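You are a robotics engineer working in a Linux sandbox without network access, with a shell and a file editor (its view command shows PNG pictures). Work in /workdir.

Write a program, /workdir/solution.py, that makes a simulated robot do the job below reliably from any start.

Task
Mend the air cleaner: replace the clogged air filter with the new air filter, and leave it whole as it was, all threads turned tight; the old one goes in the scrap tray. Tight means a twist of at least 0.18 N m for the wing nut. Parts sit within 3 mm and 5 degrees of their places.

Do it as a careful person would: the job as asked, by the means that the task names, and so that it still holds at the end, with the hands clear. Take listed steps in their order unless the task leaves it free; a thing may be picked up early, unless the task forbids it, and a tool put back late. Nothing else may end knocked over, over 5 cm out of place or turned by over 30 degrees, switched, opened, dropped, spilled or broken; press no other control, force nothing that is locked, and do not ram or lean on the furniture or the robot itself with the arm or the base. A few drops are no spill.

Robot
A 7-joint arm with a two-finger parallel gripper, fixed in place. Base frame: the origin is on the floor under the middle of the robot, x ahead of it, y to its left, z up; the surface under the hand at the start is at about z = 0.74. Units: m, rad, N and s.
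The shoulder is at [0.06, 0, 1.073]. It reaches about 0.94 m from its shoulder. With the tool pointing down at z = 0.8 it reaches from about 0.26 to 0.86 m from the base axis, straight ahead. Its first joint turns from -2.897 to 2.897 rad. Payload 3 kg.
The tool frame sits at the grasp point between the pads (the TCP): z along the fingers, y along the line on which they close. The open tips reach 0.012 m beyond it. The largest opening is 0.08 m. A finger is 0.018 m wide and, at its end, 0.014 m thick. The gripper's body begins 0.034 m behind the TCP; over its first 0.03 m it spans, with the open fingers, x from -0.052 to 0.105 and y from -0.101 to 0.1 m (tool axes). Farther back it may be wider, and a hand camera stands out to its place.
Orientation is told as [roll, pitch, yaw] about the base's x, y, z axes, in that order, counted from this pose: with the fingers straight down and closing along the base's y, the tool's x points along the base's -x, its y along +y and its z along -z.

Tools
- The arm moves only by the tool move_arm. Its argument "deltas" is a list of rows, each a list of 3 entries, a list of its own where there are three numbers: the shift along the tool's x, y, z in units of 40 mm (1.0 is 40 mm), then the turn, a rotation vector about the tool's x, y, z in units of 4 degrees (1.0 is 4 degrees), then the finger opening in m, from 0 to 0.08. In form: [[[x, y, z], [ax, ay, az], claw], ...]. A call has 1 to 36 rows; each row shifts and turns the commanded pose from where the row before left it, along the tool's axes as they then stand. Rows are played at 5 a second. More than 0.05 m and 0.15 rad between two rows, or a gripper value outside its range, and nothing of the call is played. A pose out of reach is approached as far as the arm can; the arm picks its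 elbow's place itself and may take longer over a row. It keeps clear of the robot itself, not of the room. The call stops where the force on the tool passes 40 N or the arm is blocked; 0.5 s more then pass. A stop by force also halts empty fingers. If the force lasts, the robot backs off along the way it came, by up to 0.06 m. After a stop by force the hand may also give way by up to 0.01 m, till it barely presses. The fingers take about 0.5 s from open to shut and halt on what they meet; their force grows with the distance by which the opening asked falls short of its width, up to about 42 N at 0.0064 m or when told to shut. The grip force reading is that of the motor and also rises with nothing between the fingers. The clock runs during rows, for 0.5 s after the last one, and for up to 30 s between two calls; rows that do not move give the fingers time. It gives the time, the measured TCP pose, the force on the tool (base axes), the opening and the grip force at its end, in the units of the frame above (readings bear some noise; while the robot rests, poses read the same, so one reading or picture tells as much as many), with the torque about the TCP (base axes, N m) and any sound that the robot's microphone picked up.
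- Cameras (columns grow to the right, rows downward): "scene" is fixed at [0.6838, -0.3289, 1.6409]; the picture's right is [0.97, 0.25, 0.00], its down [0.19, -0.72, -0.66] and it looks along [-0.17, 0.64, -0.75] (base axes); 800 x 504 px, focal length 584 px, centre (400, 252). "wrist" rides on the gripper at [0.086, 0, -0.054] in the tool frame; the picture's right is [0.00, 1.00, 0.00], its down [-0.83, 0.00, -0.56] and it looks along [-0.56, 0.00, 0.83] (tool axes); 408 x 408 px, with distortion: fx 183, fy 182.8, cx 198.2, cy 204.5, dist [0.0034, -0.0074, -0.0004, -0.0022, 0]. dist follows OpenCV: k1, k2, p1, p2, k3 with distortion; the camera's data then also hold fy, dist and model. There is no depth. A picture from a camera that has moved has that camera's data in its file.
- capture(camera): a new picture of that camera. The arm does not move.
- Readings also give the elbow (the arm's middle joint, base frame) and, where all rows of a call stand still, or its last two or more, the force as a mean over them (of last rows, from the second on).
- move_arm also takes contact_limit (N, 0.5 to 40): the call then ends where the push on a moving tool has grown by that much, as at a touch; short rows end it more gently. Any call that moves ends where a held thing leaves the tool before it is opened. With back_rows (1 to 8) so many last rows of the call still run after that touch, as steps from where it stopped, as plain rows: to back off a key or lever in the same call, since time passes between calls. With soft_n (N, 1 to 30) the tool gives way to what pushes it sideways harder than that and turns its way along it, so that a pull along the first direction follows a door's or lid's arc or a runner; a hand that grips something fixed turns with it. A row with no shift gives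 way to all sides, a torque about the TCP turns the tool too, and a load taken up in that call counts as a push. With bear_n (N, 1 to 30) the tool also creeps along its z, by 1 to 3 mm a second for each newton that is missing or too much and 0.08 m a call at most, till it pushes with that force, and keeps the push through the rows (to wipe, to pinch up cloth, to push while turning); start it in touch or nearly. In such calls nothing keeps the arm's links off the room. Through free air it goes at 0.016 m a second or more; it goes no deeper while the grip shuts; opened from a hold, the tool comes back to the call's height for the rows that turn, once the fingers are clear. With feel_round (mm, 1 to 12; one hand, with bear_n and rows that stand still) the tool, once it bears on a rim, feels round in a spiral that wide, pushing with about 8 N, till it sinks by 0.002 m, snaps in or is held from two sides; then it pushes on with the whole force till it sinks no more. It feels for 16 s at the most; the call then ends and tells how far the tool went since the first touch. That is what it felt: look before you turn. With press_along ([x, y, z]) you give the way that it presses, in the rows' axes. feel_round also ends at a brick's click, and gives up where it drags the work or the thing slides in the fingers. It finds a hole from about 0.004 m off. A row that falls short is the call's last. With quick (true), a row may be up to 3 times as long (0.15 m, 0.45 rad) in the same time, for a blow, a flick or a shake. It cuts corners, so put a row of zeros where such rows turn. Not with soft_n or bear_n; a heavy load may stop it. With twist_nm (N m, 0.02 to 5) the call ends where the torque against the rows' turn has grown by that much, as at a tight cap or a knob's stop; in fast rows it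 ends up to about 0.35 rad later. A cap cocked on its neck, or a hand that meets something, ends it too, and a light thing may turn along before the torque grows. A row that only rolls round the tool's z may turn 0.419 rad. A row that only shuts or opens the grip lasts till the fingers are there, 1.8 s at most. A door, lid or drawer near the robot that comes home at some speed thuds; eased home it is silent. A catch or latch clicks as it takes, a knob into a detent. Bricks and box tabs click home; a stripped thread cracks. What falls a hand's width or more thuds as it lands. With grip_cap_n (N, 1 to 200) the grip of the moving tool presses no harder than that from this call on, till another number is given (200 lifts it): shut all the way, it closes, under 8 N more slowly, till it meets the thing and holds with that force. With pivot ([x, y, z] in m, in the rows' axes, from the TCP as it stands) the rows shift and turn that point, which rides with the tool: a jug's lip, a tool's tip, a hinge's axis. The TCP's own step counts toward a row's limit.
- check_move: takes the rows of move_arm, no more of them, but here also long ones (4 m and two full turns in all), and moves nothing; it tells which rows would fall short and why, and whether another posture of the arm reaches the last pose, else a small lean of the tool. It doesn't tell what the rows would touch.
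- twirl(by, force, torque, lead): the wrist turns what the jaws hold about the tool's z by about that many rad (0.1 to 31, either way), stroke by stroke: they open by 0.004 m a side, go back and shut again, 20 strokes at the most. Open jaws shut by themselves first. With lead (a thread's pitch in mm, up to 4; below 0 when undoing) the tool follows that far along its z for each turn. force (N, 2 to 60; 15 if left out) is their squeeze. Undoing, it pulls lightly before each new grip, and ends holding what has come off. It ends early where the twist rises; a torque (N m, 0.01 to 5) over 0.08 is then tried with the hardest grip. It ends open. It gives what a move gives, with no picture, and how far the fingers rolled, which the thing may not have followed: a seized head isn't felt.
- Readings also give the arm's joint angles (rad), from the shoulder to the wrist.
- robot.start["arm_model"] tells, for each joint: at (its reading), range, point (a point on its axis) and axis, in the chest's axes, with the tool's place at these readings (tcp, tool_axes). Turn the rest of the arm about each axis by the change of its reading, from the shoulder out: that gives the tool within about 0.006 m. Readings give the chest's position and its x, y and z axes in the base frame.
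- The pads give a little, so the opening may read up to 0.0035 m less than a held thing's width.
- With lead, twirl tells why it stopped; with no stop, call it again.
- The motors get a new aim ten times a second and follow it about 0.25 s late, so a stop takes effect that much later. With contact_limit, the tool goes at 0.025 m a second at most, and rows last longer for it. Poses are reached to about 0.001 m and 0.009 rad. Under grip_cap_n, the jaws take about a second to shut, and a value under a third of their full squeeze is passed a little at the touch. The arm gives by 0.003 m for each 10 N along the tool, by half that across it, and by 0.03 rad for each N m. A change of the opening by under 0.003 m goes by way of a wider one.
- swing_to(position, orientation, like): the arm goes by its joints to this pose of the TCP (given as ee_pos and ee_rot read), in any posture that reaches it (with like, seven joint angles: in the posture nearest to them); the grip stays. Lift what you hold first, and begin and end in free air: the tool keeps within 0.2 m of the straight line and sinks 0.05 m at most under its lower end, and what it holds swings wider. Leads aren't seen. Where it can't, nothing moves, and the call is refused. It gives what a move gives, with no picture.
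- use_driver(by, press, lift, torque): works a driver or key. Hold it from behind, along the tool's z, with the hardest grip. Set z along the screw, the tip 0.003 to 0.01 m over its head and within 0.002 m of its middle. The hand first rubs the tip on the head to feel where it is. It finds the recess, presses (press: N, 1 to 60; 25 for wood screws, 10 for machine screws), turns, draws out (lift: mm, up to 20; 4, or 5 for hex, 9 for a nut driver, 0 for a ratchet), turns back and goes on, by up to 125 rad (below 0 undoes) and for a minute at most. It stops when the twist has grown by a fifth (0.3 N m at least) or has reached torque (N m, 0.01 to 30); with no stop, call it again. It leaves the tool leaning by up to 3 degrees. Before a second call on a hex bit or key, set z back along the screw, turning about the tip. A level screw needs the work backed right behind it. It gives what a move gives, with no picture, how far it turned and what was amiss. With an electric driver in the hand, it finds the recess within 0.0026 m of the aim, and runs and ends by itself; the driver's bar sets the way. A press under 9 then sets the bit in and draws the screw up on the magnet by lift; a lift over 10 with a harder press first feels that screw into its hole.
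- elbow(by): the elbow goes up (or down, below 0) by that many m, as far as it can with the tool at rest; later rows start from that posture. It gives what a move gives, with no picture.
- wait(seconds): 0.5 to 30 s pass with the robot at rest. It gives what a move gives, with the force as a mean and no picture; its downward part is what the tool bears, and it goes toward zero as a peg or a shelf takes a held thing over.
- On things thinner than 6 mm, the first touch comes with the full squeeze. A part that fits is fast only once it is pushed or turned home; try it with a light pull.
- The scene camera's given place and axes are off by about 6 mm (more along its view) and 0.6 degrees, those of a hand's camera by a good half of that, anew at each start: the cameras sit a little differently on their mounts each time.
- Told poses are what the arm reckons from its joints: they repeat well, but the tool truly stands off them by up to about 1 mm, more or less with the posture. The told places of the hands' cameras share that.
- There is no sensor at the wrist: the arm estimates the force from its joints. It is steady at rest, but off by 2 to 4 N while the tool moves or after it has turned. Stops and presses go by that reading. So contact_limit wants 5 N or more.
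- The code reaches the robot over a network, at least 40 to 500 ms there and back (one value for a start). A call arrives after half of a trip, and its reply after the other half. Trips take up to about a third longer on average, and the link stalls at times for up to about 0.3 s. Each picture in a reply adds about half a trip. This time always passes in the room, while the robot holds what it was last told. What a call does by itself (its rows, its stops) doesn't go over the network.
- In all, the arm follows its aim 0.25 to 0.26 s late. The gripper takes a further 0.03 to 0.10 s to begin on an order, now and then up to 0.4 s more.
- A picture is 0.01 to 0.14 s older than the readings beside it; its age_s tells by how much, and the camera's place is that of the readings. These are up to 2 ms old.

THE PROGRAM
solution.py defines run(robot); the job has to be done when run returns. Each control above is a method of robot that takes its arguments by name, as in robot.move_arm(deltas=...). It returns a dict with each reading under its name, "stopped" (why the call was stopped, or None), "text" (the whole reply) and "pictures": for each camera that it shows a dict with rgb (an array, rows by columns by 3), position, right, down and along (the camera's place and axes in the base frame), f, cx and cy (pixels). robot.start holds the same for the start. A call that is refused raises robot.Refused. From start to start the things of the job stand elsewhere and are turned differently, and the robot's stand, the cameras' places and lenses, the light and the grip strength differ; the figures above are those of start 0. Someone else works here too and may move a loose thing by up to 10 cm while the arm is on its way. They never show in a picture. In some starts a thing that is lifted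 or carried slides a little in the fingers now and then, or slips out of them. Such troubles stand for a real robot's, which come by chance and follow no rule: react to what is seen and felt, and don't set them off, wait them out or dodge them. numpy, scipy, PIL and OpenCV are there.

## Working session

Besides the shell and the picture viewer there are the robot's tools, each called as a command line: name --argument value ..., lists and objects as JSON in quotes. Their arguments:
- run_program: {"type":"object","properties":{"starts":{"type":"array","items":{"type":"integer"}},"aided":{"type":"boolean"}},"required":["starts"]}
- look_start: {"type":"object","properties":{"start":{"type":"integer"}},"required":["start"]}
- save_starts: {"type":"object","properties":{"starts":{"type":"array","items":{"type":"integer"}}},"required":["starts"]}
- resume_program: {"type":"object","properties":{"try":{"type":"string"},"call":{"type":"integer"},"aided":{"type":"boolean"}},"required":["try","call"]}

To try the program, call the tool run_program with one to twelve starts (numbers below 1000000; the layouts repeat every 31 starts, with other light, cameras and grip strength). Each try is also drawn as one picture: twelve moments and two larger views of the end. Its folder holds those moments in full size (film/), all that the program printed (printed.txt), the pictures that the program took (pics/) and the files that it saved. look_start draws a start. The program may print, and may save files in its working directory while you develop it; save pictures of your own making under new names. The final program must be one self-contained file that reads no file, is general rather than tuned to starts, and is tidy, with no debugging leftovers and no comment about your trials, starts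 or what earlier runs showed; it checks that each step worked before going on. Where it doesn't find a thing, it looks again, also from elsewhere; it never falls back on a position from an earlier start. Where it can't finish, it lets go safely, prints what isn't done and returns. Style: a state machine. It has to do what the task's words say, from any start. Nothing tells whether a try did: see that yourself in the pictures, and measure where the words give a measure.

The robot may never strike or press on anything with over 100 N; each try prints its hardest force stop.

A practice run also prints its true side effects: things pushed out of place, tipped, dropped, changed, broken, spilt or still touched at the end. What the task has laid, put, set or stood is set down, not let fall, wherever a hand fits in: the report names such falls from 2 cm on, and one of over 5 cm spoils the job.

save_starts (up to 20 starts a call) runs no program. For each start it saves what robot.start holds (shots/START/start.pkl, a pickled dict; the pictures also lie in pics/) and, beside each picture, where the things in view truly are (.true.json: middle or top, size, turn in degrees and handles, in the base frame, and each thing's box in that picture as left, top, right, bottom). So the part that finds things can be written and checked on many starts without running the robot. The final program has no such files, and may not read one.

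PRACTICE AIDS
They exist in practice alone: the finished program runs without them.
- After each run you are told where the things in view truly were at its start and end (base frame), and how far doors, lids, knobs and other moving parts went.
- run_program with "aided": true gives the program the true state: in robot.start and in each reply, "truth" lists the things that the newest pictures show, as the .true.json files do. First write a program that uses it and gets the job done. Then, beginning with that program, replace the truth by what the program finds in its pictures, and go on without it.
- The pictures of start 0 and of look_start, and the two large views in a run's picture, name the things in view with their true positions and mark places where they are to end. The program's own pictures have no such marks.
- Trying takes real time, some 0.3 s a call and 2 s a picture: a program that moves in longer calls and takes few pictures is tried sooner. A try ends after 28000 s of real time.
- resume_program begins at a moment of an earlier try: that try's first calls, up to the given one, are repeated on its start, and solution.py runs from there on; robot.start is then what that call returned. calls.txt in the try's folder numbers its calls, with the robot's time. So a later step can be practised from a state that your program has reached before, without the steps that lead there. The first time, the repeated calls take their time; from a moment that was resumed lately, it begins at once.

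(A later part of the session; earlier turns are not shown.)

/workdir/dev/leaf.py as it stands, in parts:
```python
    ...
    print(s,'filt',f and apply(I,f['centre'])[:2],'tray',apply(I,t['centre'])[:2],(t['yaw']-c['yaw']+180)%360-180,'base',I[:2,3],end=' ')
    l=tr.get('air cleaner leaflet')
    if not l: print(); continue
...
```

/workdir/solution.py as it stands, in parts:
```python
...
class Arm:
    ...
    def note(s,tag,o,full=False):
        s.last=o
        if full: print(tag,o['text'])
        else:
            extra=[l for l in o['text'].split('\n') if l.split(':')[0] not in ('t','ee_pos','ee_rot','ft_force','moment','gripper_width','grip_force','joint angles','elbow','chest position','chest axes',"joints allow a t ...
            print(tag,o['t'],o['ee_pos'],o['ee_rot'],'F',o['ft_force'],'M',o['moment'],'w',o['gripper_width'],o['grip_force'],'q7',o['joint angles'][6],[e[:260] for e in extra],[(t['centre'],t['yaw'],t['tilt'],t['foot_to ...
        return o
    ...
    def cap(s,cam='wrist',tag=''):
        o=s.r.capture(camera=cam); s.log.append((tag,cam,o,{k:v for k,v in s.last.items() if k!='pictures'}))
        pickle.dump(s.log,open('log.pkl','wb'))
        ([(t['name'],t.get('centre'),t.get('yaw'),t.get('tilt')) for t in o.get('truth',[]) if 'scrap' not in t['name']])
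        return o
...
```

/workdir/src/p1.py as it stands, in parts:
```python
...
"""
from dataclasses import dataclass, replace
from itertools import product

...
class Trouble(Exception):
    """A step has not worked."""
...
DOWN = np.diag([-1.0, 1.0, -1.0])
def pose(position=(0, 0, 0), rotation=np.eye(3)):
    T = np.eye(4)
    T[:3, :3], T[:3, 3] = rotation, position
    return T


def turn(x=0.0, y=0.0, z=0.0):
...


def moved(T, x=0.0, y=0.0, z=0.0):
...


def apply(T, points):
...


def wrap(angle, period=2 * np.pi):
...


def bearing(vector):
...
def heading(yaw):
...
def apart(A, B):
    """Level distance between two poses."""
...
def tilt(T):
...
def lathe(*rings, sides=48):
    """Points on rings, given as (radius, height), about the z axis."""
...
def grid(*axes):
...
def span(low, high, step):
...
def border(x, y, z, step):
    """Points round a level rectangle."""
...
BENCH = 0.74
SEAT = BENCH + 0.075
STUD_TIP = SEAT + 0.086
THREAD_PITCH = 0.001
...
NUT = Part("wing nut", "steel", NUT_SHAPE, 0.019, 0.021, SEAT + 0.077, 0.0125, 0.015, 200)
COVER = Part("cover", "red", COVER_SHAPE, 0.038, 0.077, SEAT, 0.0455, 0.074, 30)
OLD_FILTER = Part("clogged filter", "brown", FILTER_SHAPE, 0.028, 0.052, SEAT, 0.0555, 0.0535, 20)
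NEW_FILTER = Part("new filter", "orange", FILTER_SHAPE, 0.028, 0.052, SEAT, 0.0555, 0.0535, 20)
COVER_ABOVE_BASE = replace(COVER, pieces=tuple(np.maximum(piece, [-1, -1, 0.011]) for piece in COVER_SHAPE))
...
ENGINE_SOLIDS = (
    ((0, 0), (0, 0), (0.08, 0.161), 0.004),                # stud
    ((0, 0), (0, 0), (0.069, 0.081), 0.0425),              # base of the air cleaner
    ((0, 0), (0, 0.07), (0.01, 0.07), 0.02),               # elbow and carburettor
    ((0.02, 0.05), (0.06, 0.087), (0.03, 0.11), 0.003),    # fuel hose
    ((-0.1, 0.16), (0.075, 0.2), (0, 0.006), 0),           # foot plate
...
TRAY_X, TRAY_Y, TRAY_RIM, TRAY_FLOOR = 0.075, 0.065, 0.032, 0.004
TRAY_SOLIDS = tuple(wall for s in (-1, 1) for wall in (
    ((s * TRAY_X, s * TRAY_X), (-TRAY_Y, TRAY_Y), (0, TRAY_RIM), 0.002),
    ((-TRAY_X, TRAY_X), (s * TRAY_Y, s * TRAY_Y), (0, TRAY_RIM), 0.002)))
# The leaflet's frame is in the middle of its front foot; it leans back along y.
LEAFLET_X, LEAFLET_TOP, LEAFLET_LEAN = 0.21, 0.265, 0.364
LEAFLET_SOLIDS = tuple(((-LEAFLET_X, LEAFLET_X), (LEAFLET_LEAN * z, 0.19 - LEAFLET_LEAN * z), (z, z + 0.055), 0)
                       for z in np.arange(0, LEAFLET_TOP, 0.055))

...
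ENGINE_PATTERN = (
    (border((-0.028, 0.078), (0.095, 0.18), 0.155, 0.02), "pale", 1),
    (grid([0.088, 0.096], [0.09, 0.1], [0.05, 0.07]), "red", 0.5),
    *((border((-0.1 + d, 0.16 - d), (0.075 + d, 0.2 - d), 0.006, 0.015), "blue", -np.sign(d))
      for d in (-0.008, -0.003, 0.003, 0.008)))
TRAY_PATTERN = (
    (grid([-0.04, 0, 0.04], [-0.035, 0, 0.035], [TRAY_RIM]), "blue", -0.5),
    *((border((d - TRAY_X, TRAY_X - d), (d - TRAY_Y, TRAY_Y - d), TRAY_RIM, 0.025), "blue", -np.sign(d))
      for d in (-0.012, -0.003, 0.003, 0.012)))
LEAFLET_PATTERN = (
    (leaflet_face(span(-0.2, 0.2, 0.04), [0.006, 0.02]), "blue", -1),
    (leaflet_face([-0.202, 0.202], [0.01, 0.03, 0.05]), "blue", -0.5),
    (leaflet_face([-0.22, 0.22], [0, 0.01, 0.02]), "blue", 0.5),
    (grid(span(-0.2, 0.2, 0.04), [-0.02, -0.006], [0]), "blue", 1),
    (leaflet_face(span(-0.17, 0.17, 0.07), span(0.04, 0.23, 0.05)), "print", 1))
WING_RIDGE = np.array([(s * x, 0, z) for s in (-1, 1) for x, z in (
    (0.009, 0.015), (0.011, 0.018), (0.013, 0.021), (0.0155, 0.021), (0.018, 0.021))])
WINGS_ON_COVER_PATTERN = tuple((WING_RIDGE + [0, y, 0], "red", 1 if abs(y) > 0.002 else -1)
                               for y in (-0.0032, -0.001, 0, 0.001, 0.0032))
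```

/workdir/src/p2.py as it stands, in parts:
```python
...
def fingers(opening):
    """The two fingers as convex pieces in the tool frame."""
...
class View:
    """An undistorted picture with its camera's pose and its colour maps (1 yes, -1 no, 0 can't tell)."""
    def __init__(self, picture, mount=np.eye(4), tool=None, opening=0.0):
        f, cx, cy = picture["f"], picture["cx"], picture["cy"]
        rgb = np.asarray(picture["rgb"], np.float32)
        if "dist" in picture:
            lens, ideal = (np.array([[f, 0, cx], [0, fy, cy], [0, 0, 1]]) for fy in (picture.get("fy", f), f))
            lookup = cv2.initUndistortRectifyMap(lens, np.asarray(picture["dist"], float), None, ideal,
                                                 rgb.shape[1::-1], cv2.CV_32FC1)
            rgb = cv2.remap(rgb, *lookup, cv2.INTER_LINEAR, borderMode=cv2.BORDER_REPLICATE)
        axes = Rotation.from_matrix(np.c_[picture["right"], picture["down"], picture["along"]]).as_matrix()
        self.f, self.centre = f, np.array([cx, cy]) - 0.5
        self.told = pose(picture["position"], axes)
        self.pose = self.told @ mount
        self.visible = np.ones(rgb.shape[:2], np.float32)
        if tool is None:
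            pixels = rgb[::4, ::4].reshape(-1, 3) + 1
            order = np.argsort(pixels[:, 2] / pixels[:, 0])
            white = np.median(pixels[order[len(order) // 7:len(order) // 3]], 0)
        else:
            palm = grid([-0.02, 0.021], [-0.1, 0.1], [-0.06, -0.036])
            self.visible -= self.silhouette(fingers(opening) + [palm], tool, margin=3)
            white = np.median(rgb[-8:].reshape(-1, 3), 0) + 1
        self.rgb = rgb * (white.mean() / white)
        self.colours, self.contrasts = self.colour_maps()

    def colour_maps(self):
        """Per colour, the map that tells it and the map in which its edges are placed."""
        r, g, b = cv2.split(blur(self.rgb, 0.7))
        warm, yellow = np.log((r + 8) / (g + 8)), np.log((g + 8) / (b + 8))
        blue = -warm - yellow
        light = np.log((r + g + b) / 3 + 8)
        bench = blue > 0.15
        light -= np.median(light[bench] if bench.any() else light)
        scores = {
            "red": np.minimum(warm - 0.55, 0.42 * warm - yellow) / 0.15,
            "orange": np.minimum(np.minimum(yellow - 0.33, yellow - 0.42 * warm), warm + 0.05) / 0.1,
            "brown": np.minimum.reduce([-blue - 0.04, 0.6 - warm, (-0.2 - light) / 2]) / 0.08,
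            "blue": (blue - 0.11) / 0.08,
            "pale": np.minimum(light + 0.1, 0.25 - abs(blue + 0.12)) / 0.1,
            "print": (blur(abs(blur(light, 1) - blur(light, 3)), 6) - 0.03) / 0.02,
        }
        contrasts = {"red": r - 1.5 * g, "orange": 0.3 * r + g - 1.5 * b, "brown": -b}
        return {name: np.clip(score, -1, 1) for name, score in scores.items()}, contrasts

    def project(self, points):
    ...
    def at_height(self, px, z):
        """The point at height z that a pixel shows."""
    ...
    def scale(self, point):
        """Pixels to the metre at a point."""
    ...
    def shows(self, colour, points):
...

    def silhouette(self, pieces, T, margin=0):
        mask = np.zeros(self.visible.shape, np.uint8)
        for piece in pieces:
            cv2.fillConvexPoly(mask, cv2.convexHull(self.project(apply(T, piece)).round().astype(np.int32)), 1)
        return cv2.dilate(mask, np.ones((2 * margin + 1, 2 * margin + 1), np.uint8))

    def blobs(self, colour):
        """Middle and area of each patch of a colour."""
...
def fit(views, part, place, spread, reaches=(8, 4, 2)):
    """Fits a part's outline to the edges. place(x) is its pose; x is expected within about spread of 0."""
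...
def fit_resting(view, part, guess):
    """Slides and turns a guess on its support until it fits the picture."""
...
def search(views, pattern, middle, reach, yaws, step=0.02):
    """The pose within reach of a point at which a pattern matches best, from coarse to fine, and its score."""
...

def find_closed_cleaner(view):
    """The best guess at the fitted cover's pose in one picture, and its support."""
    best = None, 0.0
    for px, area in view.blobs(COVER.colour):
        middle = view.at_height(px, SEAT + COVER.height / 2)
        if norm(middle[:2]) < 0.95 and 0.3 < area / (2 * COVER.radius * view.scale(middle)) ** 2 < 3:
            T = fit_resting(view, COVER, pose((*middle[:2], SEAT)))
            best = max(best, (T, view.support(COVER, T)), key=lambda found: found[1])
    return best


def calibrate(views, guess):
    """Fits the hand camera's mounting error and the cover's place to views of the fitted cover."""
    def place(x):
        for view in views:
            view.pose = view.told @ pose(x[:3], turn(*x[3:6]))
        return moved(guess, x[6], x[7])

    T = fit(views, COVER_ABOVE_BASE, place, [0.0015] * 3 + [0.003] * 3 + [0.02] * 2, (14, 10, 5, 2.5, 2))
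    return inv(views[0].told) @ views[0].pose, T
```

View /workdir/dev/a.png

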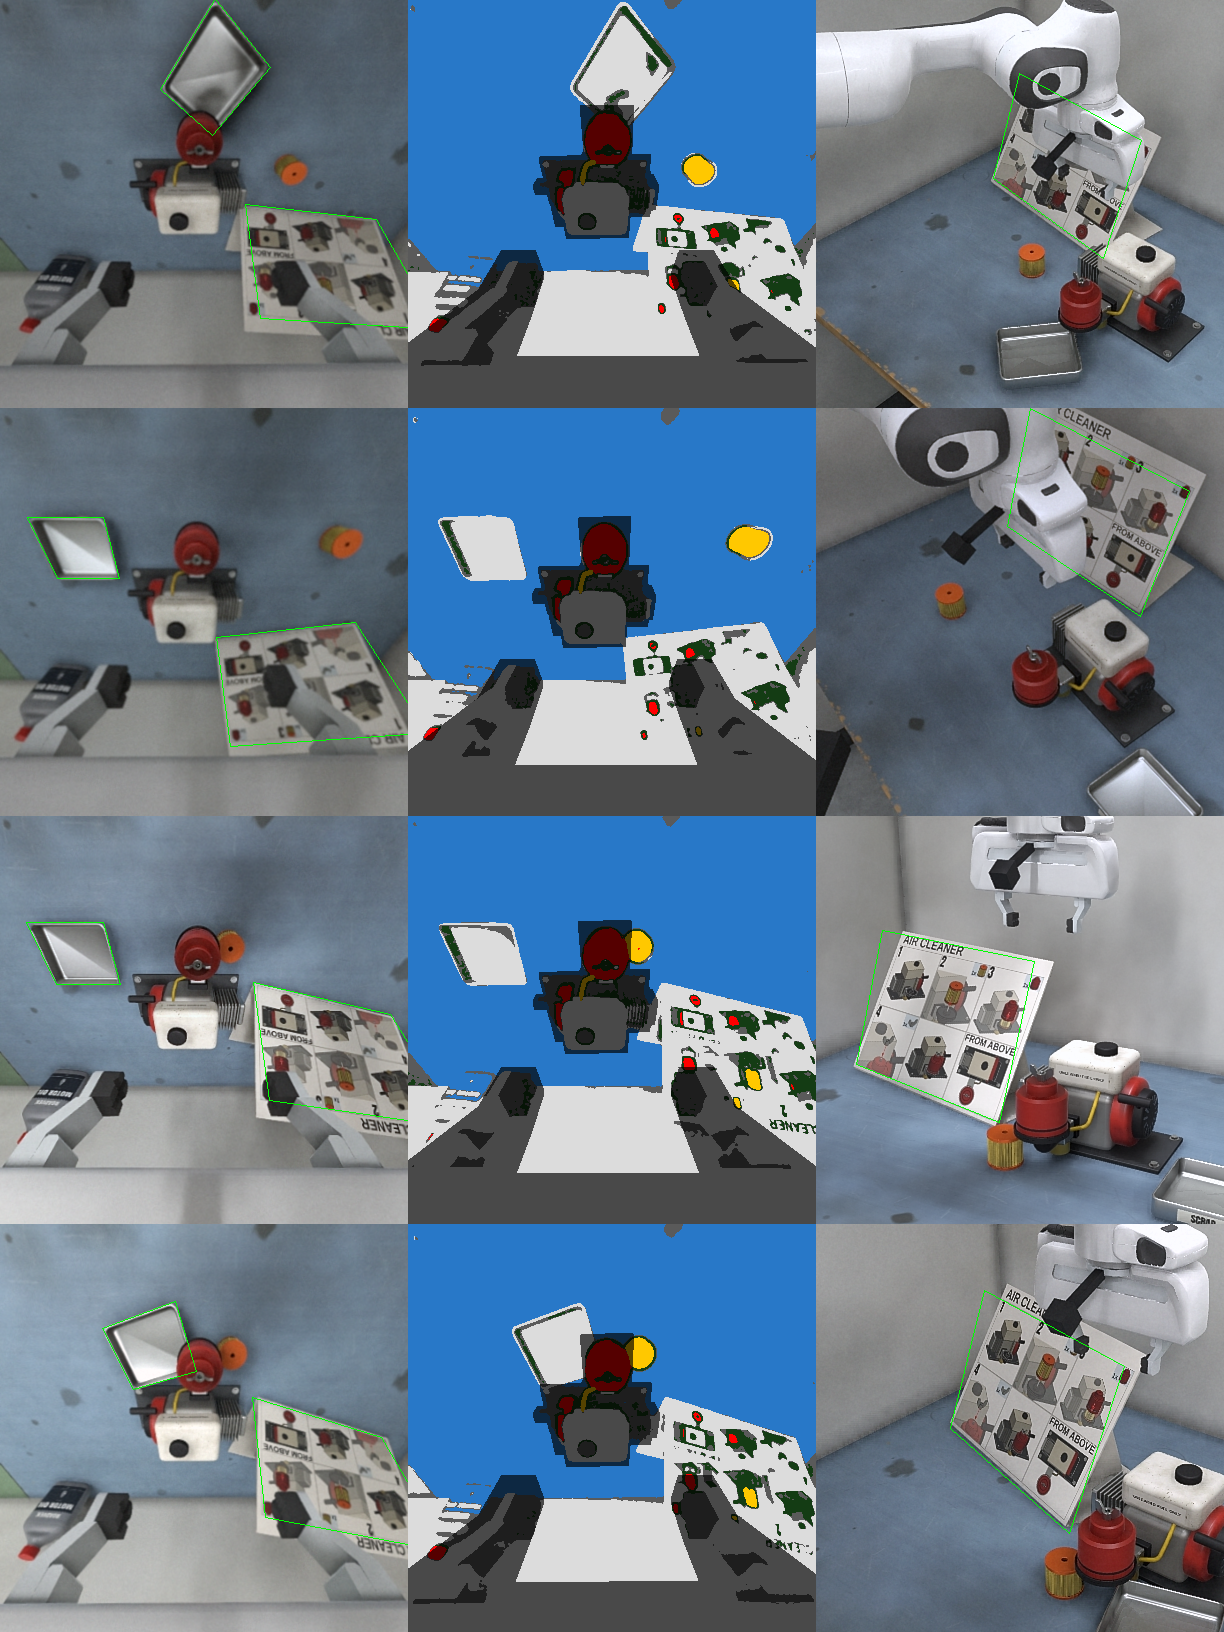

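```bash
cd /workdir && python - <<'E'
p='src/p1.py'; s=open(p).read()
s=s.replace('0.21, 0.265, 0.364','0.21, 0.265, 0.5').replace('(LEAFLET_LEAN * z, 0.19 - LEAFLET_LEAN * z), (z, z + 0.055), 0)','(LEAFLET_LEAN * z, 0.19), (z, z + 0.045), 0)').replace('LEAFLET_TOP, 0.055))','LEAFLET_TOP, 0.045))')
s=s.replace("from dataclasses import dataclass, replace\n","from copy import copy\nfrom dataclasses import dataclass, replace\nfrom enum import Enum\n")
s+='''NUT_ON_BENCH_PATTERN = (
    (WING_RIDGE, "odd", 1), (lathe((0.005, 0.0105), sides=12), "odd", 1),
    (np.vstack([WING_RIDGE + [0, y, 0] for y in (-0.004, 0.004)]), "odd", -1),
    (grid([-0.022, 0.022], [0], [0.021]), "odd", -0.5), (grid([-0.003, 0.003], [-0.01, 0.01], [0.01]), "odd", -0.5))
'''
open(p,'w').write(s)
p='src/p2.py'; s=open(p).read()
s=s.replace('''            "print":''','''            "odd": (cv2.medianBlur(np.clip(blue * 250 + 100, 0, 255).astype(np.uint8), 41) / np.float32(250) - 0.4 - blue - 0.08) / 0.08,
            "print":''')
s=s.replace('''    def silhouette(self, pieces, T, margin=0):
        mask = np.zeros(self.visible.shape, np.uint8)
        for piece in pieces:
            cv2.fillConvexPoly(mask, cv2.convexHull(self.project(apply(T, piece)).round().astype(np.int32)), 1)
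        return cv2.dilate(mask, np.ones((2 * margin + 1, 2 * margin + 1), np.uint8))
''','''    def silhouette(self, pieces, margin=0):
        mask = np.zeros(self.visible.shape, np.uint8)
        for piece in pieces:
            if ((piece - self.pose[:3, 3]) @ self.pose[:3, 2]).max() > 0.01:
                cv2.fillConvexPoly(mask, cv2.convexHull(self.project(piece).round().astype(np.int32)), 1)
        return cv2.dilate(mask, np.ones((2 * margin + 1, 2 * margin + 1), np.uint8))

    def without(self, pieces):
        """This view, blind where it shows the given convex pieces."""
        view = copy(self)
        view.visible = self.visible * (1 - self.silhouette(pieces, margin=2))
        return view
''')
s=s.replace("self.silhouette(fingers(opening) + [palm], tool, margin=3)","self.silhouette([apply(tool, piece) for piece in fingers(opening) + [palm]], margin=3)")
open(p,'w').write(s)
E
cat > src/p3.py <<'E'


# --------------------------------------------------------------------------------------------------------- arm

WIDE_OPEN = 0.08
WRIST_MIDDLE, WRIST_PLAY = 0.785, 2.45   # the tool's yaw, counted from its bearing, stays in this range
REACH = 0.3, 0.86
STRIDE, SWING, SPIN = 0.035, 0.14, 0.4   # the longest row: shift, turn, and turn about the tool's z alone
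TOUCH = 5.5


def hand_pose(position, yaw, pitch=0.0, roll=0.0):
    return pose(position, Rotation.from_euler("xyz", (roll, pitch, yaw)).as_matrix() @ DOWN)


def hand_angles(T):
    """Yaw, pitch and roll of a tool pose, the yaw on the branch that the wrist can reach."""
    roll, pitch, yaw = Rotation.from_matrix(T[:3, :3] @ DOWN).as_euler("xyz")
    middle = bearing(T[:3, 3]) + WRIST_MIDDLE
    return np.array([middle + wrap(yaw - middle), pitch, roll])


def wrist_allows(T):
    return abs(hand_angles(T)[0] - bearing(T[:3, 3]) - WRIST_MIDDLE) < WRIST_PLAY


def between(A, B, share):
    return hand_pose(A[:3, 3] * (1 - share) + B[:3, 3] * share, *hand_angles(A) * (1 - share) + hand_angles(B) * share)


def route(corners, stride=STRIDE, swing=SWING):
    """Evenly spaced tool poses along straight lines through the corners, without the first."""
    poses = []
    for A, B in zip(corners, corners[1:]):
        count = 1 + int(max(norm(B[:3, 3] - A[:3, 3]) / stride, abs(hand_angles(B) - hand_angles(A)).sum() / swing))
        poses += [between(A, B, (i + 1) / count) for i in range(count)]
    return poses


def hand_points(opening):
    """Points on the fingers, palm, camera and wrist, in the tool frame."""
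    finger = np.vstack([grid([-0.01, 0, 0.01], span(0, back, 0.008), [z])
                        for z, back in ((0.012, 0.014), (0, 0.014), (-0.01, 0.015), (-0.02, 0.021), (-0.03, 0.028))])
    finger[:, 1] += opening / 2
    palm = [border((-x, x), (-0.102, 0.102), z, 0.008) for z, x in ((-0.034, 0.021), (-0.06, 0.029), (-0.09, 0.033))]
    return np.vstack([finger, finger * [1, -1, 1], *palm,
                      grid([-0.01, 0, 0.01], span(-0.1, 0.1, 0.01), [-0.034]),
                      grid(span(0.03, 0.105, 0.01), span(-0.02, 0.02, 0.01), [-0.034, -0.075]),
                      grid([-0.052, -0.04], span(-0.025, 0.025, 0.01), [-0.045, -0.075, -0.1]),
                      lathe((0.05, -0.11), (0.09, -0.14), (0.14, -0.17), (0.14, -0.24), sides=24)])


class Arm:
    """Moves the tool to absolute poses and keeps the newest readings."""

    def __init__(self, robot):
        self.robot = robot
        self.reading = robot.start
        self.aim = self.tool
        self.opening = WIDE_OPEN

    @property
    def tool(self):
        return hand_pose(self.reading["ee_pos"], *self.reading["ee_rot"][::-1])

    @property
    def width(self):
        return self.reading["gripper_width"]

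    @property
    def twist(self):
        return self.reading["moment"][2]

    def rows(self, poses):
        steps = [inv(A) @ B for A, B in zip([self.aim] + poses, poses)]
        return [[(step[:3, 3] / 0.04).tolist(), (Rotation.from_matrix(step[:3, :3]).as_rotvec(degrees=True) / 4).tolist(),
                 float(self.opening)] for step in steps]

    def play(self, poses, **options):
        """Runs the tool through the poses. Returns why it stopped early, or None."""
        for first in range(0, len(poses), 36):
            batch = poses[first:first + 36]
            self.reading = self.robot.move_arm(deltas=self.rows(batch), **options)
            stopped = self.reading["stopped"]
            # Rows count from the commanded pose, which isn't told: it lies between our aim and the measured pose.
            astray = stopped or "bear_n" in options or norm(batch[-1][:3, 3] - self.tool[:3, 3]) > 0.005
            self.aim = between(batch[-1], self.tool, 1 if astray else 0.5)
            if stopped:
                return stopped
        return None

    def go(self, *corners, stride=STRIDE, swing=SWING):
        stopped = self.play(route([self.aim, *corners], stride, swing))
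        if stopped:
            raise Trouble(f"the arm stopped: {stopped}")
        error = inv(corners[-1]) @ self.tool
        if norm(error[:3, 3]) > 0.008 or np.trace(error) < 3.99:
            raise Trouble("the arm fell short of its goal")

    def settle(self, goal):
        for _ in range(3):
            if apart(self.tool, goal) < 0.0004 and abs(self.tool[2, 3] - goal[2, 3]) < 0.0007:
                break
            self.go(goal)

    def touch(self, goal, stride=0.004, force=TOUCH):
        """Feels its way towards a pose. Returns whether something was met on the way."""
        return bool(self.play(route([self.aim, goal], stride), contact_limit=force))

    def grip(self, opening, **options):
        self.opening = opening
        self.play([self.aim], **options)

    def rest(self):
        self.reading = self.robot.wait(seconds=0.5)


# -------------------------------------------------------------------------------------------------------- room

class Room:
    """Where the things on the bench were last seen."""

    def __init__(self):
        self.engine = self.tray = self.leaflet = None
        self.parts = {}

    def solids(self, without=()):
        things = {"engine": (self.engine, ENGINE_SOLIDS), "tray": (self.tray, TRAY_SOLIDS),
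                  "leaflet": (self.leaflet, LEAFLET_SOLIDS)}
        things |= {part: (T, [((0, 0), (0, 0), (0, part.height), part.radius)]) for part, T in self.parts.items()}
        return [(T, solids) for name, (T, solids) in things.items() if T is not None and name not in without]

    def pieces(self, without=()):
        return [apply(T, (grid(x, y, z)[:, None] + lathe((r, 0), sides=16)).reshape(-1, 3))
                for T, solids in self.solids(without) for x, y, z, r in solids]

    def distance(self, points, without=()):
        """From each point to the nearest thing; below 0 inside it."""
        def outside(a, b):
            return np.hypot(np.maximum(a, 0), np.maximum(b, 0)) + np.minimum(np.maximum(a, b), 0)

        nearest = np.ones(np.shape(points)[:-1])
        for T, solids in self.solids(without):
            local = apply(inv(T), points)
            for *ranges, radius in solids:
                x, y, z = np.moveaxis(abs(local - np.mean(ranges, 1)) - np.ptp(ranges, axis=1) / 2, -1, 0)
                nearest = np.minimum(nearest, outside(outside(x, y) - radius, z))
        return nearest

    def stud(self, z):
        return np.array([*self.engine[:2, 3], z])

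    def on_stud(self, T):
        return apart(T, self.engine) < 0.008 and T[2, 3] > SEAT - 0.01

    def in_tray(self, point, margin=0.0):
        return self.tray is not None and all(abs(apply(inv(self.tray), point)[:2]) + margin < (TRAY_X, TRAY_Y))

    def floor(self, point):
        return BENCH + TRAY_FLOOR * self.in_tray(point)

    def free_spots(self, view):
        """Bare places on the bench, those near the stud and far from other things first."""
        spots = apply(self.engine, grid(span(-0.34, 0.34, 0.02), span(-0.26, 0.06, 0.02), [0]))
        bare = view.shows("blue", spots[:, None] + lathe((0.012, 0), (0.028, 0), (0.044, 0), sides=16)).min(1) > 0
        inland = view.shows("blue", spots[:, None] + lathe((0.07, 0), (0.1, 0), sides=16)).clip(0, 0.5).mean(1)
        elbow_room = np.minimum(self.distance(spots + (0, 0, 0.03)), 0.11)
        cost = norm(spots - self.stud(BENCH), axis=1) - 3 * elbow_room - 0.5 * inland
        usable = bare & (elbow_room > 0.055) & (abs(norm(spots[:, :2], axis=1) - np.mean(REACH)) < 0.2)
        return spots[usable][np.argsort(cost[usable])]

    def find_tray(self, view, near=None):
        middle, reach = (self.stud(BENCH), 0.5) if near is None else (near[:3, 3], 0.14)
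        tray, score = search([view.without(self.pieces(["tray"]))], TRAY_PATTERN, middle, reach, span(0, 2.9, 0.27))
        if score > 0.4:
            self.tray = tray
        return score > 0.4

    def find_fitted(self, part, view):
        """A part's pose if the view shows it on the stud."""
        if part is NUT:
            height = self.parts[NUT][2, 3] if NUT in self.parts and self.on_stud(self.parts[NUT]) else NUT.seat + 0.005
            T, score = search([view], WINGS_ON_COVER_PATTERN, self.stud(height), 0.001, span(0, np.pi, 0.05), 0.001)
            return pose(self.stud(height), T[:3, :3]) if score > 0.3 else None
        T = pose(self.stud(SEAT))
        top = apply(T, lathe((0.014, part.height), (0.02, part.height)))
        return T if view.shows(part.colour, top).mean() > 0.3 else None

    def find_loose(self, part, view):
        """A part's pose if the view shows it on the bench or in the tray."""
        view = view.without(self.pieces([part, "tray"]))
        if part is NUT:
            T, score = search([view], NUT_ON_BENCH_PATTERN, self.parts[NUT][:3, 3] * [1, 1, 0] + [0, 0, BENCH], 0.02, span(0, np.pi, 0.15), 0.002)
            return T if score > 0.2 else None
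        best, least = None, 0.45
        for px, area in view.blobs(part.colour):
            middle = view.at_height(px, BENCH + part.radius)
            if norm(middle[:2]) > 0.95 or not 0.12 < area / (2 * part.radius * view.scale(middle)) ** 2 < 3:
                continue
            floor = self.floor(middle)
            guesses = [pose((*middle[:2], floor))]
            guesses += [pose((*middle[:2], floor + part.radius), turn(z=yaw) @ turn(y=np.pi / 2))
                        @ pose((0, 0, -part.height / 2)) for yaw in np.arange(8) * np.pi / 4]
            for guess in guesses:
                T = fit_resting(view, part, guess)
                score = view.support(part, T) - 0.03 * tilt(T)
                if score > least:
                    best, least = T, score
        return best

    def find(self, part, view):
        T = self.find_fitted(part, view)
        return self.find_loose(part, view) if T is None else T

    def follow(self, part, view):
        """The pose of a part that the view shows about where it was last seen."""
        if part is NUT:
            return self.parts[NUT]
        T = fit_resting(view, part, self.parts[part])
        return T if view.support(part, T) > 0.45 else None
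E
cat > src/p4.py <<'E'


# ------------------------------------------------------------------------------------------------------ handling

OVERVIEW = BENCH + 0.36
OVERVIEW_STANDS = ((0, -0.07), (-0.22, -0.05), (0.2, -0.07), (-0.1, 0.12), (0.1, 0.1))
AMPLE_GAP, LEAST_GAP = 0.012, 0.002
NUT_OPENING = 0.05


class Hand:
    """Looks for parts, takes them, carries them and sets them down."""

    def __init__(self, robot):
        self.robot = robot
        self.arm = Arm(robot)
        self.room = Room()
        self.mount = np.eye(4)      # correction of the hand camera's told pose
        self.facing = 0.0           # the tool's yaw at which the camera looks towards the engine
        self.chart = None           # the newest overview
        self.held = None
        self.hold = None            # the held part's pose in the tool frame

    def look(self):
        picture = self.robot.capture(camera="wrist")["pictures"]["wrist"]
        return View(picture, self.mount, self.arm.tool, self.arm.width)

    def look_at_scene(self):
        return View(self.robot.capture(camera="scene")["pictures"]["scene"])

    def look_down_on(self, point, height):
        """Takes a picture with the camera nearly over a point and the TCP at least so high above it."""
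        position = point + heading(self.facing) * 0.06 + (0, 0, height)
        position[:2] *= np.clip(norm(position[:2]), REACH[0] + 0.05, REACH[1] - 0.06) / norm(position[:2])
        goal = hand_pose(position, self.facing)
        while self.gap([goal]) < 0.02 and goal[2, 3] < OVERVIEW:
            goal = moved(goal, z=0.02)
        self.travel(goal)
        return self.look()

    def held_pieces(self):
        return [apply(self.arm.tool @ self.hold, piece) for piece in self.held.pieces] if self.held else []

    def overviews(self):
        """Pictures of the bench from one place after another."""
        for x, y in OVERVIEW_STANDS:
            yield self.look_down_on(apply(self.room.engine, (x, y - 0.06, 0)), OVERVIEW - BENCH)
        yield self.look_at_scene()

    def survey(self):
        """Brings the places of the tray and the loose parts up to date."""
        self.chart = next(self.overviews())
        for part in (NEW_FILTER, COVER):
            if part not in self.room.parts or not self.room.on_stud(self.room.parts[part]):
                T = self.room.find_loose(part, self.chart)
                if T is not None:
                    self.room.parts[part] = T
        self.room.find_tray(self.chart)

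    def locate(self, part):
        """Finds a part by a close look, first where it was last seen, then wherever an overview shows it."""
        def guesses():
            yield self.room.parts.get(part)
            for view in self.overviews():
                yield self.room.find(part, view)

        for guess in guesses():
            if guess is not None:
                middle = apply(guess, (0, 0, part.height / 2))
                T = self.room.find(part, self.look_down_on(middle, 0.05 if part is NUT else 0.13))
                if T is not None:
                    self.room.parts[part] = T
                    return T
        raise Trouble(f"the {part.name} can't be found")

    def gap(self, poses, opening=None, without=(), laden=True):
        """The least distance to other things of the hand, and of what it holds, at these tool poses."""
        points = hand_points(self.arm.width if opening is None else opening)
        if min(apply(T, points)[:, 2].min() for T in poses) < BENCH + 0.001:
            return -1.0
        if self.held and laden:
            points = np.vstack([points, apply(self.hold, np.vstack(self.held.pieces))])
        return self.room.distance(np.vstack([apply(T, points) for T in poses]), without).min()

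    def choose(self, options, opening, without=(), laden=True):
        """Of (cost, tool pose) options, the cheapest that the hand can be lowered to with room to spare."""
        best, least = None, np.inf
        for cost, T in sorted(options, key=lambda option: option[0]):
            if cost > least:
                break
            if wrist_allows(T) and self.gap([T], opening, without, laden) > LEAST_GAP:
                gap = self.gap([moved(T, z=z) for z in (0, 0.015, 0.03, 0.06)], opening, without, laden)
                cost += 400 * max(AMPLE_GAP - gap, 0)
                if gap > LEAST_GAP and cost < least:
                    best, least = T, cost
        if best is None:
            raise Trouble("there is no room for the hand")
        return best

    def awkwardness(self, T):
        yaw, pitch, roll = hand_angles(T)
        return 0.4 * abs(yaw - self.facing) + 3 * abs(pitch) + 8 * abs(roll)

    def travel(self, goal):
        """Goes to a pose: up, across at the lowest height that is clear, and down."""
        start = self.arm.aim
        for z in span(min(max(start[2, 3], goal[2, 3]), OVERVIEW), OVERVIEW, 0.02):
            leg = [moved(T, z=max(z - T[2, 3], 0)) for T in (start, goal)]
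            if self.gap(route(leg, 0.02)) > AMPLE_GAP:
                break
        self.arm.go(*leg, goal)
        self.check_grip()

    def check_grip(self):
        if self.held and self.arm.width < 0.6 * self.held.grip_width:
            raise Trouble(f"the {self.held.name} has slipped out")

    def close_on(self, part):
        """Grips a part and notes how it sits in the hand: the pads centre it between them."""
        self.arm.grip(0.0, grip_cap_n=part.squeeze)
        if abs(self.arm.width - part.grip_width) > 0.004:
            raise Trouble(f"the fingers have not closed on the {part.name}")
        hold = inv(self.arm.tool) @ self.room.parts[part]
        axis = hold[:3, 2] * (1, 0, 1) / np.hypot(hold[0, 2], hold[2, 2])
        self.hold = pose(hold[:3, 3] * (1, 0, 1), np.c_[np.cross((0, 1, 0), axis), (0, 1, 0), axis])

    def lift(self, part, height):
        self.held = part
        del self.room.parts[part]
        self.arm.go(moved(self.arm.aim, z=height), stride=0.015)
        self.check_grip()

    def check_hold(self):
        """Looks how the held part sits now; it may have slid or swung between the pads."""
        if self.held in (NUT, OLD_FILTER):
            return
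        view, tool = self.look(), self.arm.tool
        T = fit([view], self.held, lambda x: tool @ pose((x[0], 0, x[1]), turn(y=x[2])) @ self.hold,
                (0.002, 0.002, 0.02), (16, 8, 4, 2))
        if view.support(self.held, T) < 0.4:
            raise Trouble(f"the {self.held.name} sits badly in the hand")
        self.hold = inv(tool) @ T

    def grasps(self, part):
        T = self.room.parts[part]
        point = apply(T, (0, 0, part.grip_height))
        yaws = bearing(T[:3, 0]) + np.array([0, np.pi]) if part is NUT else self.facing + np.arange(24) * np.pi / 12
        poses = [hand_pose(point, yaw, pitch, roll)
                 for yaw, pitch, roll in product(yaws, (0, -0.25, 0.25, -0.5, 0.5), (0, -0.12, 0.12))]
        return [(self.awkwardness(T), T) for T in poses]

    def take(self, part):
        """Picks a part up from where it was just seen."""
        T = self.room.parts[part]
        fitted = self.room.on_stud(T)
        opening = part.grip_width + 0.016
        if fitted:
            grasp = hand_pose(apply(T, (0, 0, part.grip_height)), self.facing)
        else:
            grasp = self.choose(self.grasps(part), opening, [part])
        self.arm.opening = opening
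        self.travel(moved(grasp, z=0.03))
        if not fitted:
            now = self.room.follow(part, self.look())
            if now is None or apart(now, T) > 0.005:
                raise Trouble(f"the {part.name} is no longer where it was")
            grasp = moved(grasp, *(now - T)[:3, 3])
            self.room.parts[part] = now
        self.arm.settle(moved(grasp, z=0.025))
        self.reach(grasp)
        self.close_on(part)
        if fitted:
            self.lift(part, STUD_TIP + 0.015 - T[2, 3])
            return
        overhang = 0.052 + part.radius - apart(T, self.room.engine)
        if overhang > 0:
            outward = heading(bearing(T[:3, 3] - self.room.stud(BENCH)))
            self.reach(moved(grasp, *outward * overhang + (0, 0, 0.004)))
        self.lift(part, 0.02)

    def reach(self, goal):
        """Goes the last bit to a pose, ready to stop at a touch."""
        if self.arm.touch(goal) and self.arm.touch(goal) and norm((self.arm.tool - goal)[:3, 3]) > 0.002:
            raise Trouble("the hand has met something")
        self.arm.settle(goal)

    def placing(self, foot, yaw):
        """The tool pose at about this yaw that has the held part upright with its foot at a point."""
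        return pose(foot, turn(z=yaw)) @ inv(self.hold)

    def placings(self, feet, costs):
        poses = [(cost, self.placing(foot, self.facing + k * np.pi / 8)) for foot, cost in zip(feet, costs) for k in range(16)]
        return [(cost + self.awkwardness(T), T) for cost, T in poses]

    def lower(self, goal):
        """Lowers the held part till it bears. Returns how far above the goal that was."""
        for _ in range(2):
            self.arm.touch(moved(goal, z=-0.006), stride=0.003)
            self.check_grip()
            if self.arm.tool[2, 3] - goal[2, 3] < 0.0015:
                break
        return self.arm.tool[2, 3] - goal[2, 3]

    def release(self):
        """Opens the fingers round a part that has been set down, and draws them off it."""
        part, self.held = self.held, None
        self.room.parts[part] = self.arm.tool @ self.hold
        self.arm.grip(part.grip_width + 0.016)
        self.arm.go(moved(self.arm.aim, z=0.04), stride=0.015)

    def set_down(self, goal):
        self.arm.go(moved(goal, z=0.015))
        if self.lower(goal) > 0.012:
            raise Trouble(f"the {self.held.name} has met something on its way down")
        self.release()

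    def park(self):
        """Stands the held part on a bare place of the bench."""
        for _ in range(3):
            spots = self.room.free_spots(self.chart)[:8]
            goal = self.choose(self.placings(spots, 0.1 * np.arange(8)), self.held.grip_width + 0.016)
            spot = (goal @ self.hold)[:3, 3]
            self.travel(moved(goal, *heading(self.facing) * 0.03 + (0, 0, 0.11)))
            view = self.look().without(self.held_pieces())
            if (view.shows("blue", spot + lathe((0.015, 0), (0.03, 0), (0.045, 0))) < -0.5).mean() < 0.03:
                self.check_hold()
                goal = self.placing(spot, hand_angles(goal)[0])
                self.travel(moved(goal, z=0.03))
                return self.set_down(goal)
            self.chart = next(self.overviews()).without(self.held_pieces())
        raise Trouble("there is no bare place on the bench")

    def put_in_tray(self):
        """Sets the held part down in the tray, looking for the tray once more on the way."""
        for _ in range(3):
            before = self.room.tray
            view = self.look_down_on(before[:3, 3] + heading(self.facing) * 0.02, 0.24)
            if not self.room.find_tray(view.without(self.held_pieces()), before):
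                raise Trouble("the tray is no longer where it was")
            if apart(before, self.room.tray) < 0.02:
                break
        inside = grid(span(-0.036, 0.036, 0.018), span(-0.026, 0.026, 0.013), [TRAY_FLOOR])
        goal = self.choose(self.placings(apply(self.room.tray, inside), 20 * norm(inside[:, :2], axis=1)),
                           self.held.grip_width + 0.016)
        self.travel(moved(goal, z=0.045))
        if self.lower(goal) > 0.015:
            raise Trouble(f"the {self.held.name} has met something over the tray's floor")
        self.release()

    def put_on_stud(self, foot_height, yaw):
        """Lowers the held part over the stud till its foot is at that height."""
        part, foot = self.held, self.room.stud(foot_height)
        rise = STUD_TIP - foot_height
        self.travel(moved(self.placing(foot, yaw), z=rise + 0.015))
        self.check_hold()
        goal = self.placing(foot, yaw)
        self.arm.settle(moved(goal, z=rise + 0.008))
        if self.lower(goal) > 0.002:
            self.arm.play([self.arm.aim] * 2, bear_n=6, feel_round=4)
            goal = moved(self.arm.tool, z=goal[2, 3] - self.arm.tool[2, 3])
            if self.lower(goal) > 0.003:
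                raise Trouble(f"the {part.name} doesn't go down the stud")
E
cat > src/p5.py <<'E'


# ------------------------------------------------------------------------------------------------ state machine

THREAD_START = STUD_TIP - 0.003   # the nut's foot when it rests on the first turn of the thread
MOST_STROKES = 24
TWIST_STOP, TWIST_TIGHT = 0.4, 0.28
MOST_VISITS = 8


class State(Enum):
    FIND_CLEANER = "find the air cleaner"
    FIND_THE_REST = "find the new filter and the scrap tray"
    REMOVE_NUT = "take off the wing nut"
    REMOVE_COVER = "take off the cover"
    SCRAP_OLD_FILTER = "put the clogged filter in the scrap tray"
    FIT_NEW_FILTER = "fit the new filter"
    FIT_COVER = "fit the cover"
    START_NUT = "start the wing nut on its thread"
    TIGHTEN_NUT = "tighten the wing nut"
    INSPECT = "check the finished work"
    DONE = "done"


class Job(Hand):
    """The states. Each is a method named after it that returns the next state or raises Trouble."""

    def find_cleaner(self):
        self.arm.go(moved(self.arm.aim, z=max(OVERVIEW - self.arm.tool[2, 3], 0)))
        for view in self.first_looks():
            cover, support = find_closed_cleaner(view)
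            if support > 0.2 and self.measure_cleaner(cover):
                return State.FIND_THE_REST
        raise Trouble("the air cleaner can't be found")

    def first_looks(self):
        """Pictures of both cameras, from where the arm stands and then from either side."""
        ahead = bearing(self.arm.tool[:3, 3])
        for aside in (0, 0.5, -0.5, 1, -1):
            if aside:
                self.arm.go(hand_pose(heading(ahead + aside) * 0.48 + (0, 0, OVERVIEW + 0.05), ahead + aside))
            yield self.look_at_scene()
            yield self.look()

    def measure_cleaner(self, guess):
        """Looks at the closed cleaner from several sides, which gives the stud's place and the camera's mounting."""
        self.facing = bearing(guess[:3, 3])
        views = [self.look_down_on(guess[:3, 3] - heading(self.facing) * 0.06, OVERVIEW - SEAT)]
        cover, support = find_closed_cleaner(views[0])
        if support < 0.25:
            return False
        yaws = span(-np.pi, np.pi, 0.05)
        engine, score = search(views, ENGINE_PATTERN, (*cover[:2, 3], BENCH), 0, yaws)
        if score < 0.2:
            return False
        self.facing += np.clip(wrap(bearing(engine[:3, 1]) - self.facing), 0, 1)
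        for aside, beyond in ((0, 0.06), (-1.4, 0), (-1.4, 0.06), (1.4, 0.06), (1.4, 0)):
            yaw = self.facing + aside
            self.arm.go(hand_pose(cover[:3, 3] + heading(yaw) * beyond + (0, 0, 0.135), yaw))
            views.append(self.look())
        mount, cover = calibrate(views, cover)
        if np.mean([view.support(COVER_ABOVE_BASE, cover) for view in views]) < 0.6:
            return False
        self.mount = mount
        self.room.engine, _ = search(views[:2], ENGINE_PATTERN, (*cover[:2, 3], BENCH), 0, yaws)
        self.room.parts = {part: pose(self.room.stud(part.seat)) for part in (NUT, COVER, OLD_FILTER)}
        return True

    def find_the_rest(self):
        room = self.room
        views = [view.without(room.pieces()) for view in (next(self.overviews()), self.look_at_scene())]
        yaws = bearing(room.engine[:3, 0]) + span(-1.2, 1.2, 0.1)
        leaflet, score = search(views, LEAFLET_PATTERN, room.stud(BENCH), 0.6, yaws, 0.03)
        if score > 0.35:
            room.leaflet = leaflet
        self.survey()
        if NEW_FILTER not in room.parts:
            self.locate(NEW_FILTER)
        self.need_tray()
        return State.REMOVE_NUT

    def need_tray(self):
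        if not self.room.find_tray(self.chart) and not any(self.room.find_tray(view) for view in self.overviews()):
            raise Trouble("the scrap tray can't be found")

    def nut_grasp(self, yaw):
        return hand_pose(self.room.stud(self.room.parts[NUT][2, 3] + NUT.grip_height), yaw)

    def straddle_nut(self, way):
        """Brings the open fingers down beside the wings, with play to turn that way (1 undoes). Returns the yaw."""
        middle = self.facing - 0.3 * way
        yaw = middle + wrap(bearing(self.room.parts[NUT][:3, 0]) - middle, np.pi)
        self.arm.opening = NUT_OPENING
        self.travel(moved(self.nut_grasp(yaw), z=0.03))
        self.reach(self.nut_grasp(yaw))
        return yaw

    def turn_nut(self, start, end, swing=SPIN, **options):
        """Turns the gripped nut from one yaw to another, following the thread. Returns why it stopped, or None."""
        height = self.room.parts[NUT][2, 3] + THREAD_PITCH * (end - start) / (2 * np.pi)
        self.room.parts[NUT] = pose(self.room.stud(np.clip(height, NUT.seat, STUD_TIP)), turn(z=end))
        return self.arm.play(route([self.arm.aim, self.nut_grasp(end)], swing=swing), **options)

    def swing_back(self, yaw):
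        self.arm.grip(NUT_OPENING)
        self.arm.go(self.nut_grasp(yaw), swing=SPIN)
        self.arm.settle(self.nut_grasp(yaw))

    def nut_comes_off(self):
        """Pulls lightly on the gripped nut."""
        start = self.arm.tool
        self.arm.go(moved(start, z=0.003))
        if self.arm.tool[2, 3] - start[2, 3] > 0.0015 and not self.arm.touch(moved(start, z=0.012), 0.003, force=8):
            return True
        self.arm.go(start)
        return False

    def remove_nut(self):
        if not self.room.on_stud(self.locate(NUT)):
            return State.REMOVE_COVER
        yaw = self.straddle_nut(1)
        for _ in range(MOST_STROKES):
            self.close_on(NUT)
            if self.turn_nut(yaw, self.facing + np.pi / 2):
                raise Trouble("the wing nut doesn't turn")
            if self.nut_comes_off():
                self.lift(NUT, 0.01)
                self.park()
                return State.REMOVE_NUT
            yaw = self.facing - np.pi / 2
            self.swing_back(yaw)
        raise Trouble("the wing nut doesn't come off")

    def remove_cover(self):
        self.survey()
        if not self.room.on_stud(self.locate(COVER)):
            return State.SCRAP_OLD_FILTER
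        self.take(COVER)
        self.park()
        return State.REMOVE_COVER

    def old_filter_is_scrapped(self):
        T = self.locate(OLD_FILTER)
        return not self.room.on_stud(T) and self.room.in_tray(apply(T, (0, 0, OLD_FILTER.height / 2)), 0.015)

    def scrap_old_filter(self):
        self.survey()
        self.need_tray()
        if self.old_filter_is_scrapped():
            return State.FIT_NEW_FILTER
        self.take(OLD_FILTER)
        self.put_in_tray()
        return State.SCRAP_OLD_FILTER

    def fit_part(self, part):
        """Takes one step towards having a part on the stud. Returns whether it is seen to be there."""
        if self.room.on_stud(self.locate(part)):
            return True
        self.take(part)
        if tilt(self.hold) < np.pi - 0.2:
            self.park()
        else:
            self.put_on_stud(SEAT, self.facing)
            self.release()
        return False

    def fit_new_filter(self):
        return State.FIT_COVER if self.fit_part(NEW_FILTER) else State.FIT_NEW_FILTER

    def fit_cover(self):
        return State.START_NUT if self.fit_part(COVER) else State.FIT_COVER

    def start_nut(self):
        start, end = self.facing + np.pi / 2, self.facing - np.pi / 2
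        if self.room.on_stud(self.locate(NUT)):
            yaw = self.straddle_nut(-1)
            self.close_on(NUT)
        else:
            yaw = start
            self.take(NUT)
            self.put_on_stud(THREAD_START, yaw)
            self.held = None
            self.room.parts[NUT] = pose(self.room.stud(THREAD_START), turn(z=yaw))
        for _ in range(2):
            self.turn_nut(yaw, end, swing=0.2, bear_n=4, twist_nm=TWIST_STOP)
            yaw = start
            self.swing_back(yaw)
            self.close_on(NUT)
        if self.nut_comes_off():
            self.lift(NUT, 0.01)
            raise Trouble("the thread has not caught")
        self.arm.grip(NUT_OPENING)
        self.arm.go(moved(self.arm.aim, z=0.04))
        return State.TIGHTEN_NUT

    def tighten_nut(self):
        if not self.room.on_stud(self.locate(NUT)):
            return State.START_NUT
        yaw = self.straddle_nut(-1)
        for _ in range(MOST_STROKES):
            self.close_on(NUT)
            if self.turn_nut(yaw, self.facing - np.pi / 2, twist_nm=TWIST_STOP):
                break
            yaw = self.facing + np.pi / 2
            self.swing_back(yaw)
        loaded = self.arm.twist
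        self.arm.grip(NUT_OPENING)
        self.arm.rest()
        twist = loaded - self.arm.twist
        if twist < TWIST_TIGHT:
            raise Trouble("the wing nut is not tight yet")
        print(f"The wing nut held a twist of {twist:.2f} N m.")
        self.arm.go(moved(self.arm.aim, z=0.04))
        return State.INSPECT

    def inspect(self):
        self.survey()
        if not self.old_filter_is_scrapped():
            self.take(OLD_FILTER)
            self.put_in_tray()
            return State.INSPECT
        self.survey()
        return State.DONE

    def recover(self):
        """Leaves the hand empty and clear: a part that is still held is set down first."""
        if self.held and self.arm.width > 0.6 * self.held.grip_width:
            self.park()
        self.held = None
        self.arm.grip(min(max(self.arm.opening, self.arm.width + 0.016), WIDE_OPEN))
        self.arm.go(moved(self.arm.aim, z=np.clip(OVERVIEW - self.arm.tool[2, 3], 0, 0.06)))

    def run(self):
        state, visits = State.FIND_CLEANER, dict.fromkeys(State, 0)
        while state is not State.DONE and visits[state] < MOST_VISITS:
            visits[state] += 1
            try:
                state = getattr(self, state.name.lower())()
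            except (Trouble, self.robot.Refused) as trouble:
                print(f"While trying to {state.value}: {trouble}.")
                self.recover()
        steps = list(State)
        left = [step.value for step in steps[steps.index(state):-1]]
        print("Not done: " + "; ".join(left) + "." if left else "The air cleaner is mended.")


def run(robot):
    Job(robot).run()
E
cat > dev/debug.py <<'E'


# ---- dev appendix
import pickle as _pk, traceback as _tb, time as _time, functools as _ft
np.set_printoptions(precision=4, suppress=True, linewidth=220)
_STD=('t','ee_pos','ee_rot','ft_force','moment','gripper_width','grip_force','joint angles','elbow','chest position','chest axes',"joints allow a turn about the tool's z of",'mean force')
def _f(x):
    if isinstance(x,np.ndarray) and x.shape==(4,4): return f"<{x[:3,3]} yaw {np.degrees(bearing(x[:3,0])):.1f} tilt {np.degrees(tilt(x)):.1f}>"
    if isinstance(x,Part): return x.name
    if isinstance(x,View): return 'view'
    if isinstance(x,(float,np.floating)): return f'{x:.4f}'
    if isinstance(x,(tuple,list)): return '('+', '.join(map(_f,x))+')' if len(x)<4 else f'[{len(x)}]'
    return str(x)[:70].replace('\n',' ')
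class _Spy:
    def __init__(s,r): s.r=r; s.start=r.start; s.Refused=r.Refused; s.log=[('start',{},r.start)]
    def __getattr__(s,name):
        def call(**kw):
            try: o=getattr(s.r,name)(**kw)
            except s.Refused as e:
                s.log.append((name,kw,{'refused':str(e)})); print('   REFUSED',name,e); raise
            s.log.append((name,kw,o)); n=len(s.log)-1
            if name=='capture':
                print(f'   #{n} pic {kw["camera"]}',' '.join(f"{t['name'].split()[0]}:{t['centre']}y{t['yaw']}t{t['tilt']}" for t in o.get('truth',[]) if t['name'] not in('scrap','air cleaner leaflet')))
            elif 'ee_pos' in o:
                extra=[l[:200] for l in o['text'].split('\n') if l.split(':')[0] not in _STD]
                print(f'   #{n} t{o["t"]:.0f} r{len(kw.get("deltas",[]))}',{k:v for k,v in kw.items() if k!='deltas'} or '',o['ee_pos'],o['ee_rot'],'F',o['ft_force'],'Mz',o['moment'][2],'w',o['gripper_width'],'q7',o['joint angles'][6],*extra)
            else: print(f'   #{n}',name,o['text'][:400])
            return {k:v for k,v in o.items() if k!='truth'}
        return call
def _trace(owner,name,post=None):
    fn=owner[name] if isinstance(owner,dict) else getattr(owner,name)
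    @_ft.wraps(fn)
    def w(*a,**k):
        t=_time.process_time(); r=fn(*a,**k)
        print(f' {name}({", ".join(_f(x) for x in a if not isinstance(x,(Hand,Room,View)))}) -> {_f(r)} {post(*a) if post else ""} [{_time.process_time()-t:.1f}s]')
        return r
    if isinstance(owner,dict): owner[name]=w
    else: setattr(owner,name,w)
for _n in ('search','calibrate','find_closed_cleaner'): _trace(globals(),_n)
for _n in ('find_fitted','find_loose','follow'): _trace(Room,_n)
for _n in ('choose','lower'): _trace(Hand,_n)
for _n in ('check_hold',): _trace(Hand,_n,lambda s,*a:_f(s.hold))
for _n in ('lift',): _trace(Hand,_n,lambda s,*a:_f(s.hold))
for _s in list(State)[:-1]: _trace(Job,_s.name.lower(),lambda *a:'=========')
_run=run
def run(robot):
    spy=_Spy(robot)
    try: _run(spy)
    except Exception: print('CRASH',_tb.format_exc())
    if not hasattr(robot,'replay'): _pk.dump(spy.log,open('log.pkl','wb'))
E
cat > dev/build.sh <<'E'
#!/bin/sh
cd /workdir
if [ "$1" = final ]; then cat src/p*.py > solution.py; else cat src/p*.py dev/debug.py $2 > solution.py; fi
python -c "import solution" && wc -l solution.py; rm -rf __pycache__
E
chmod +x dev/build.sh; dev/build.sh dev; df -h /workdir | tail -1
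```

```text
1172 solution.py
/dev/vda        252G  1.7G   80G   3% /
```

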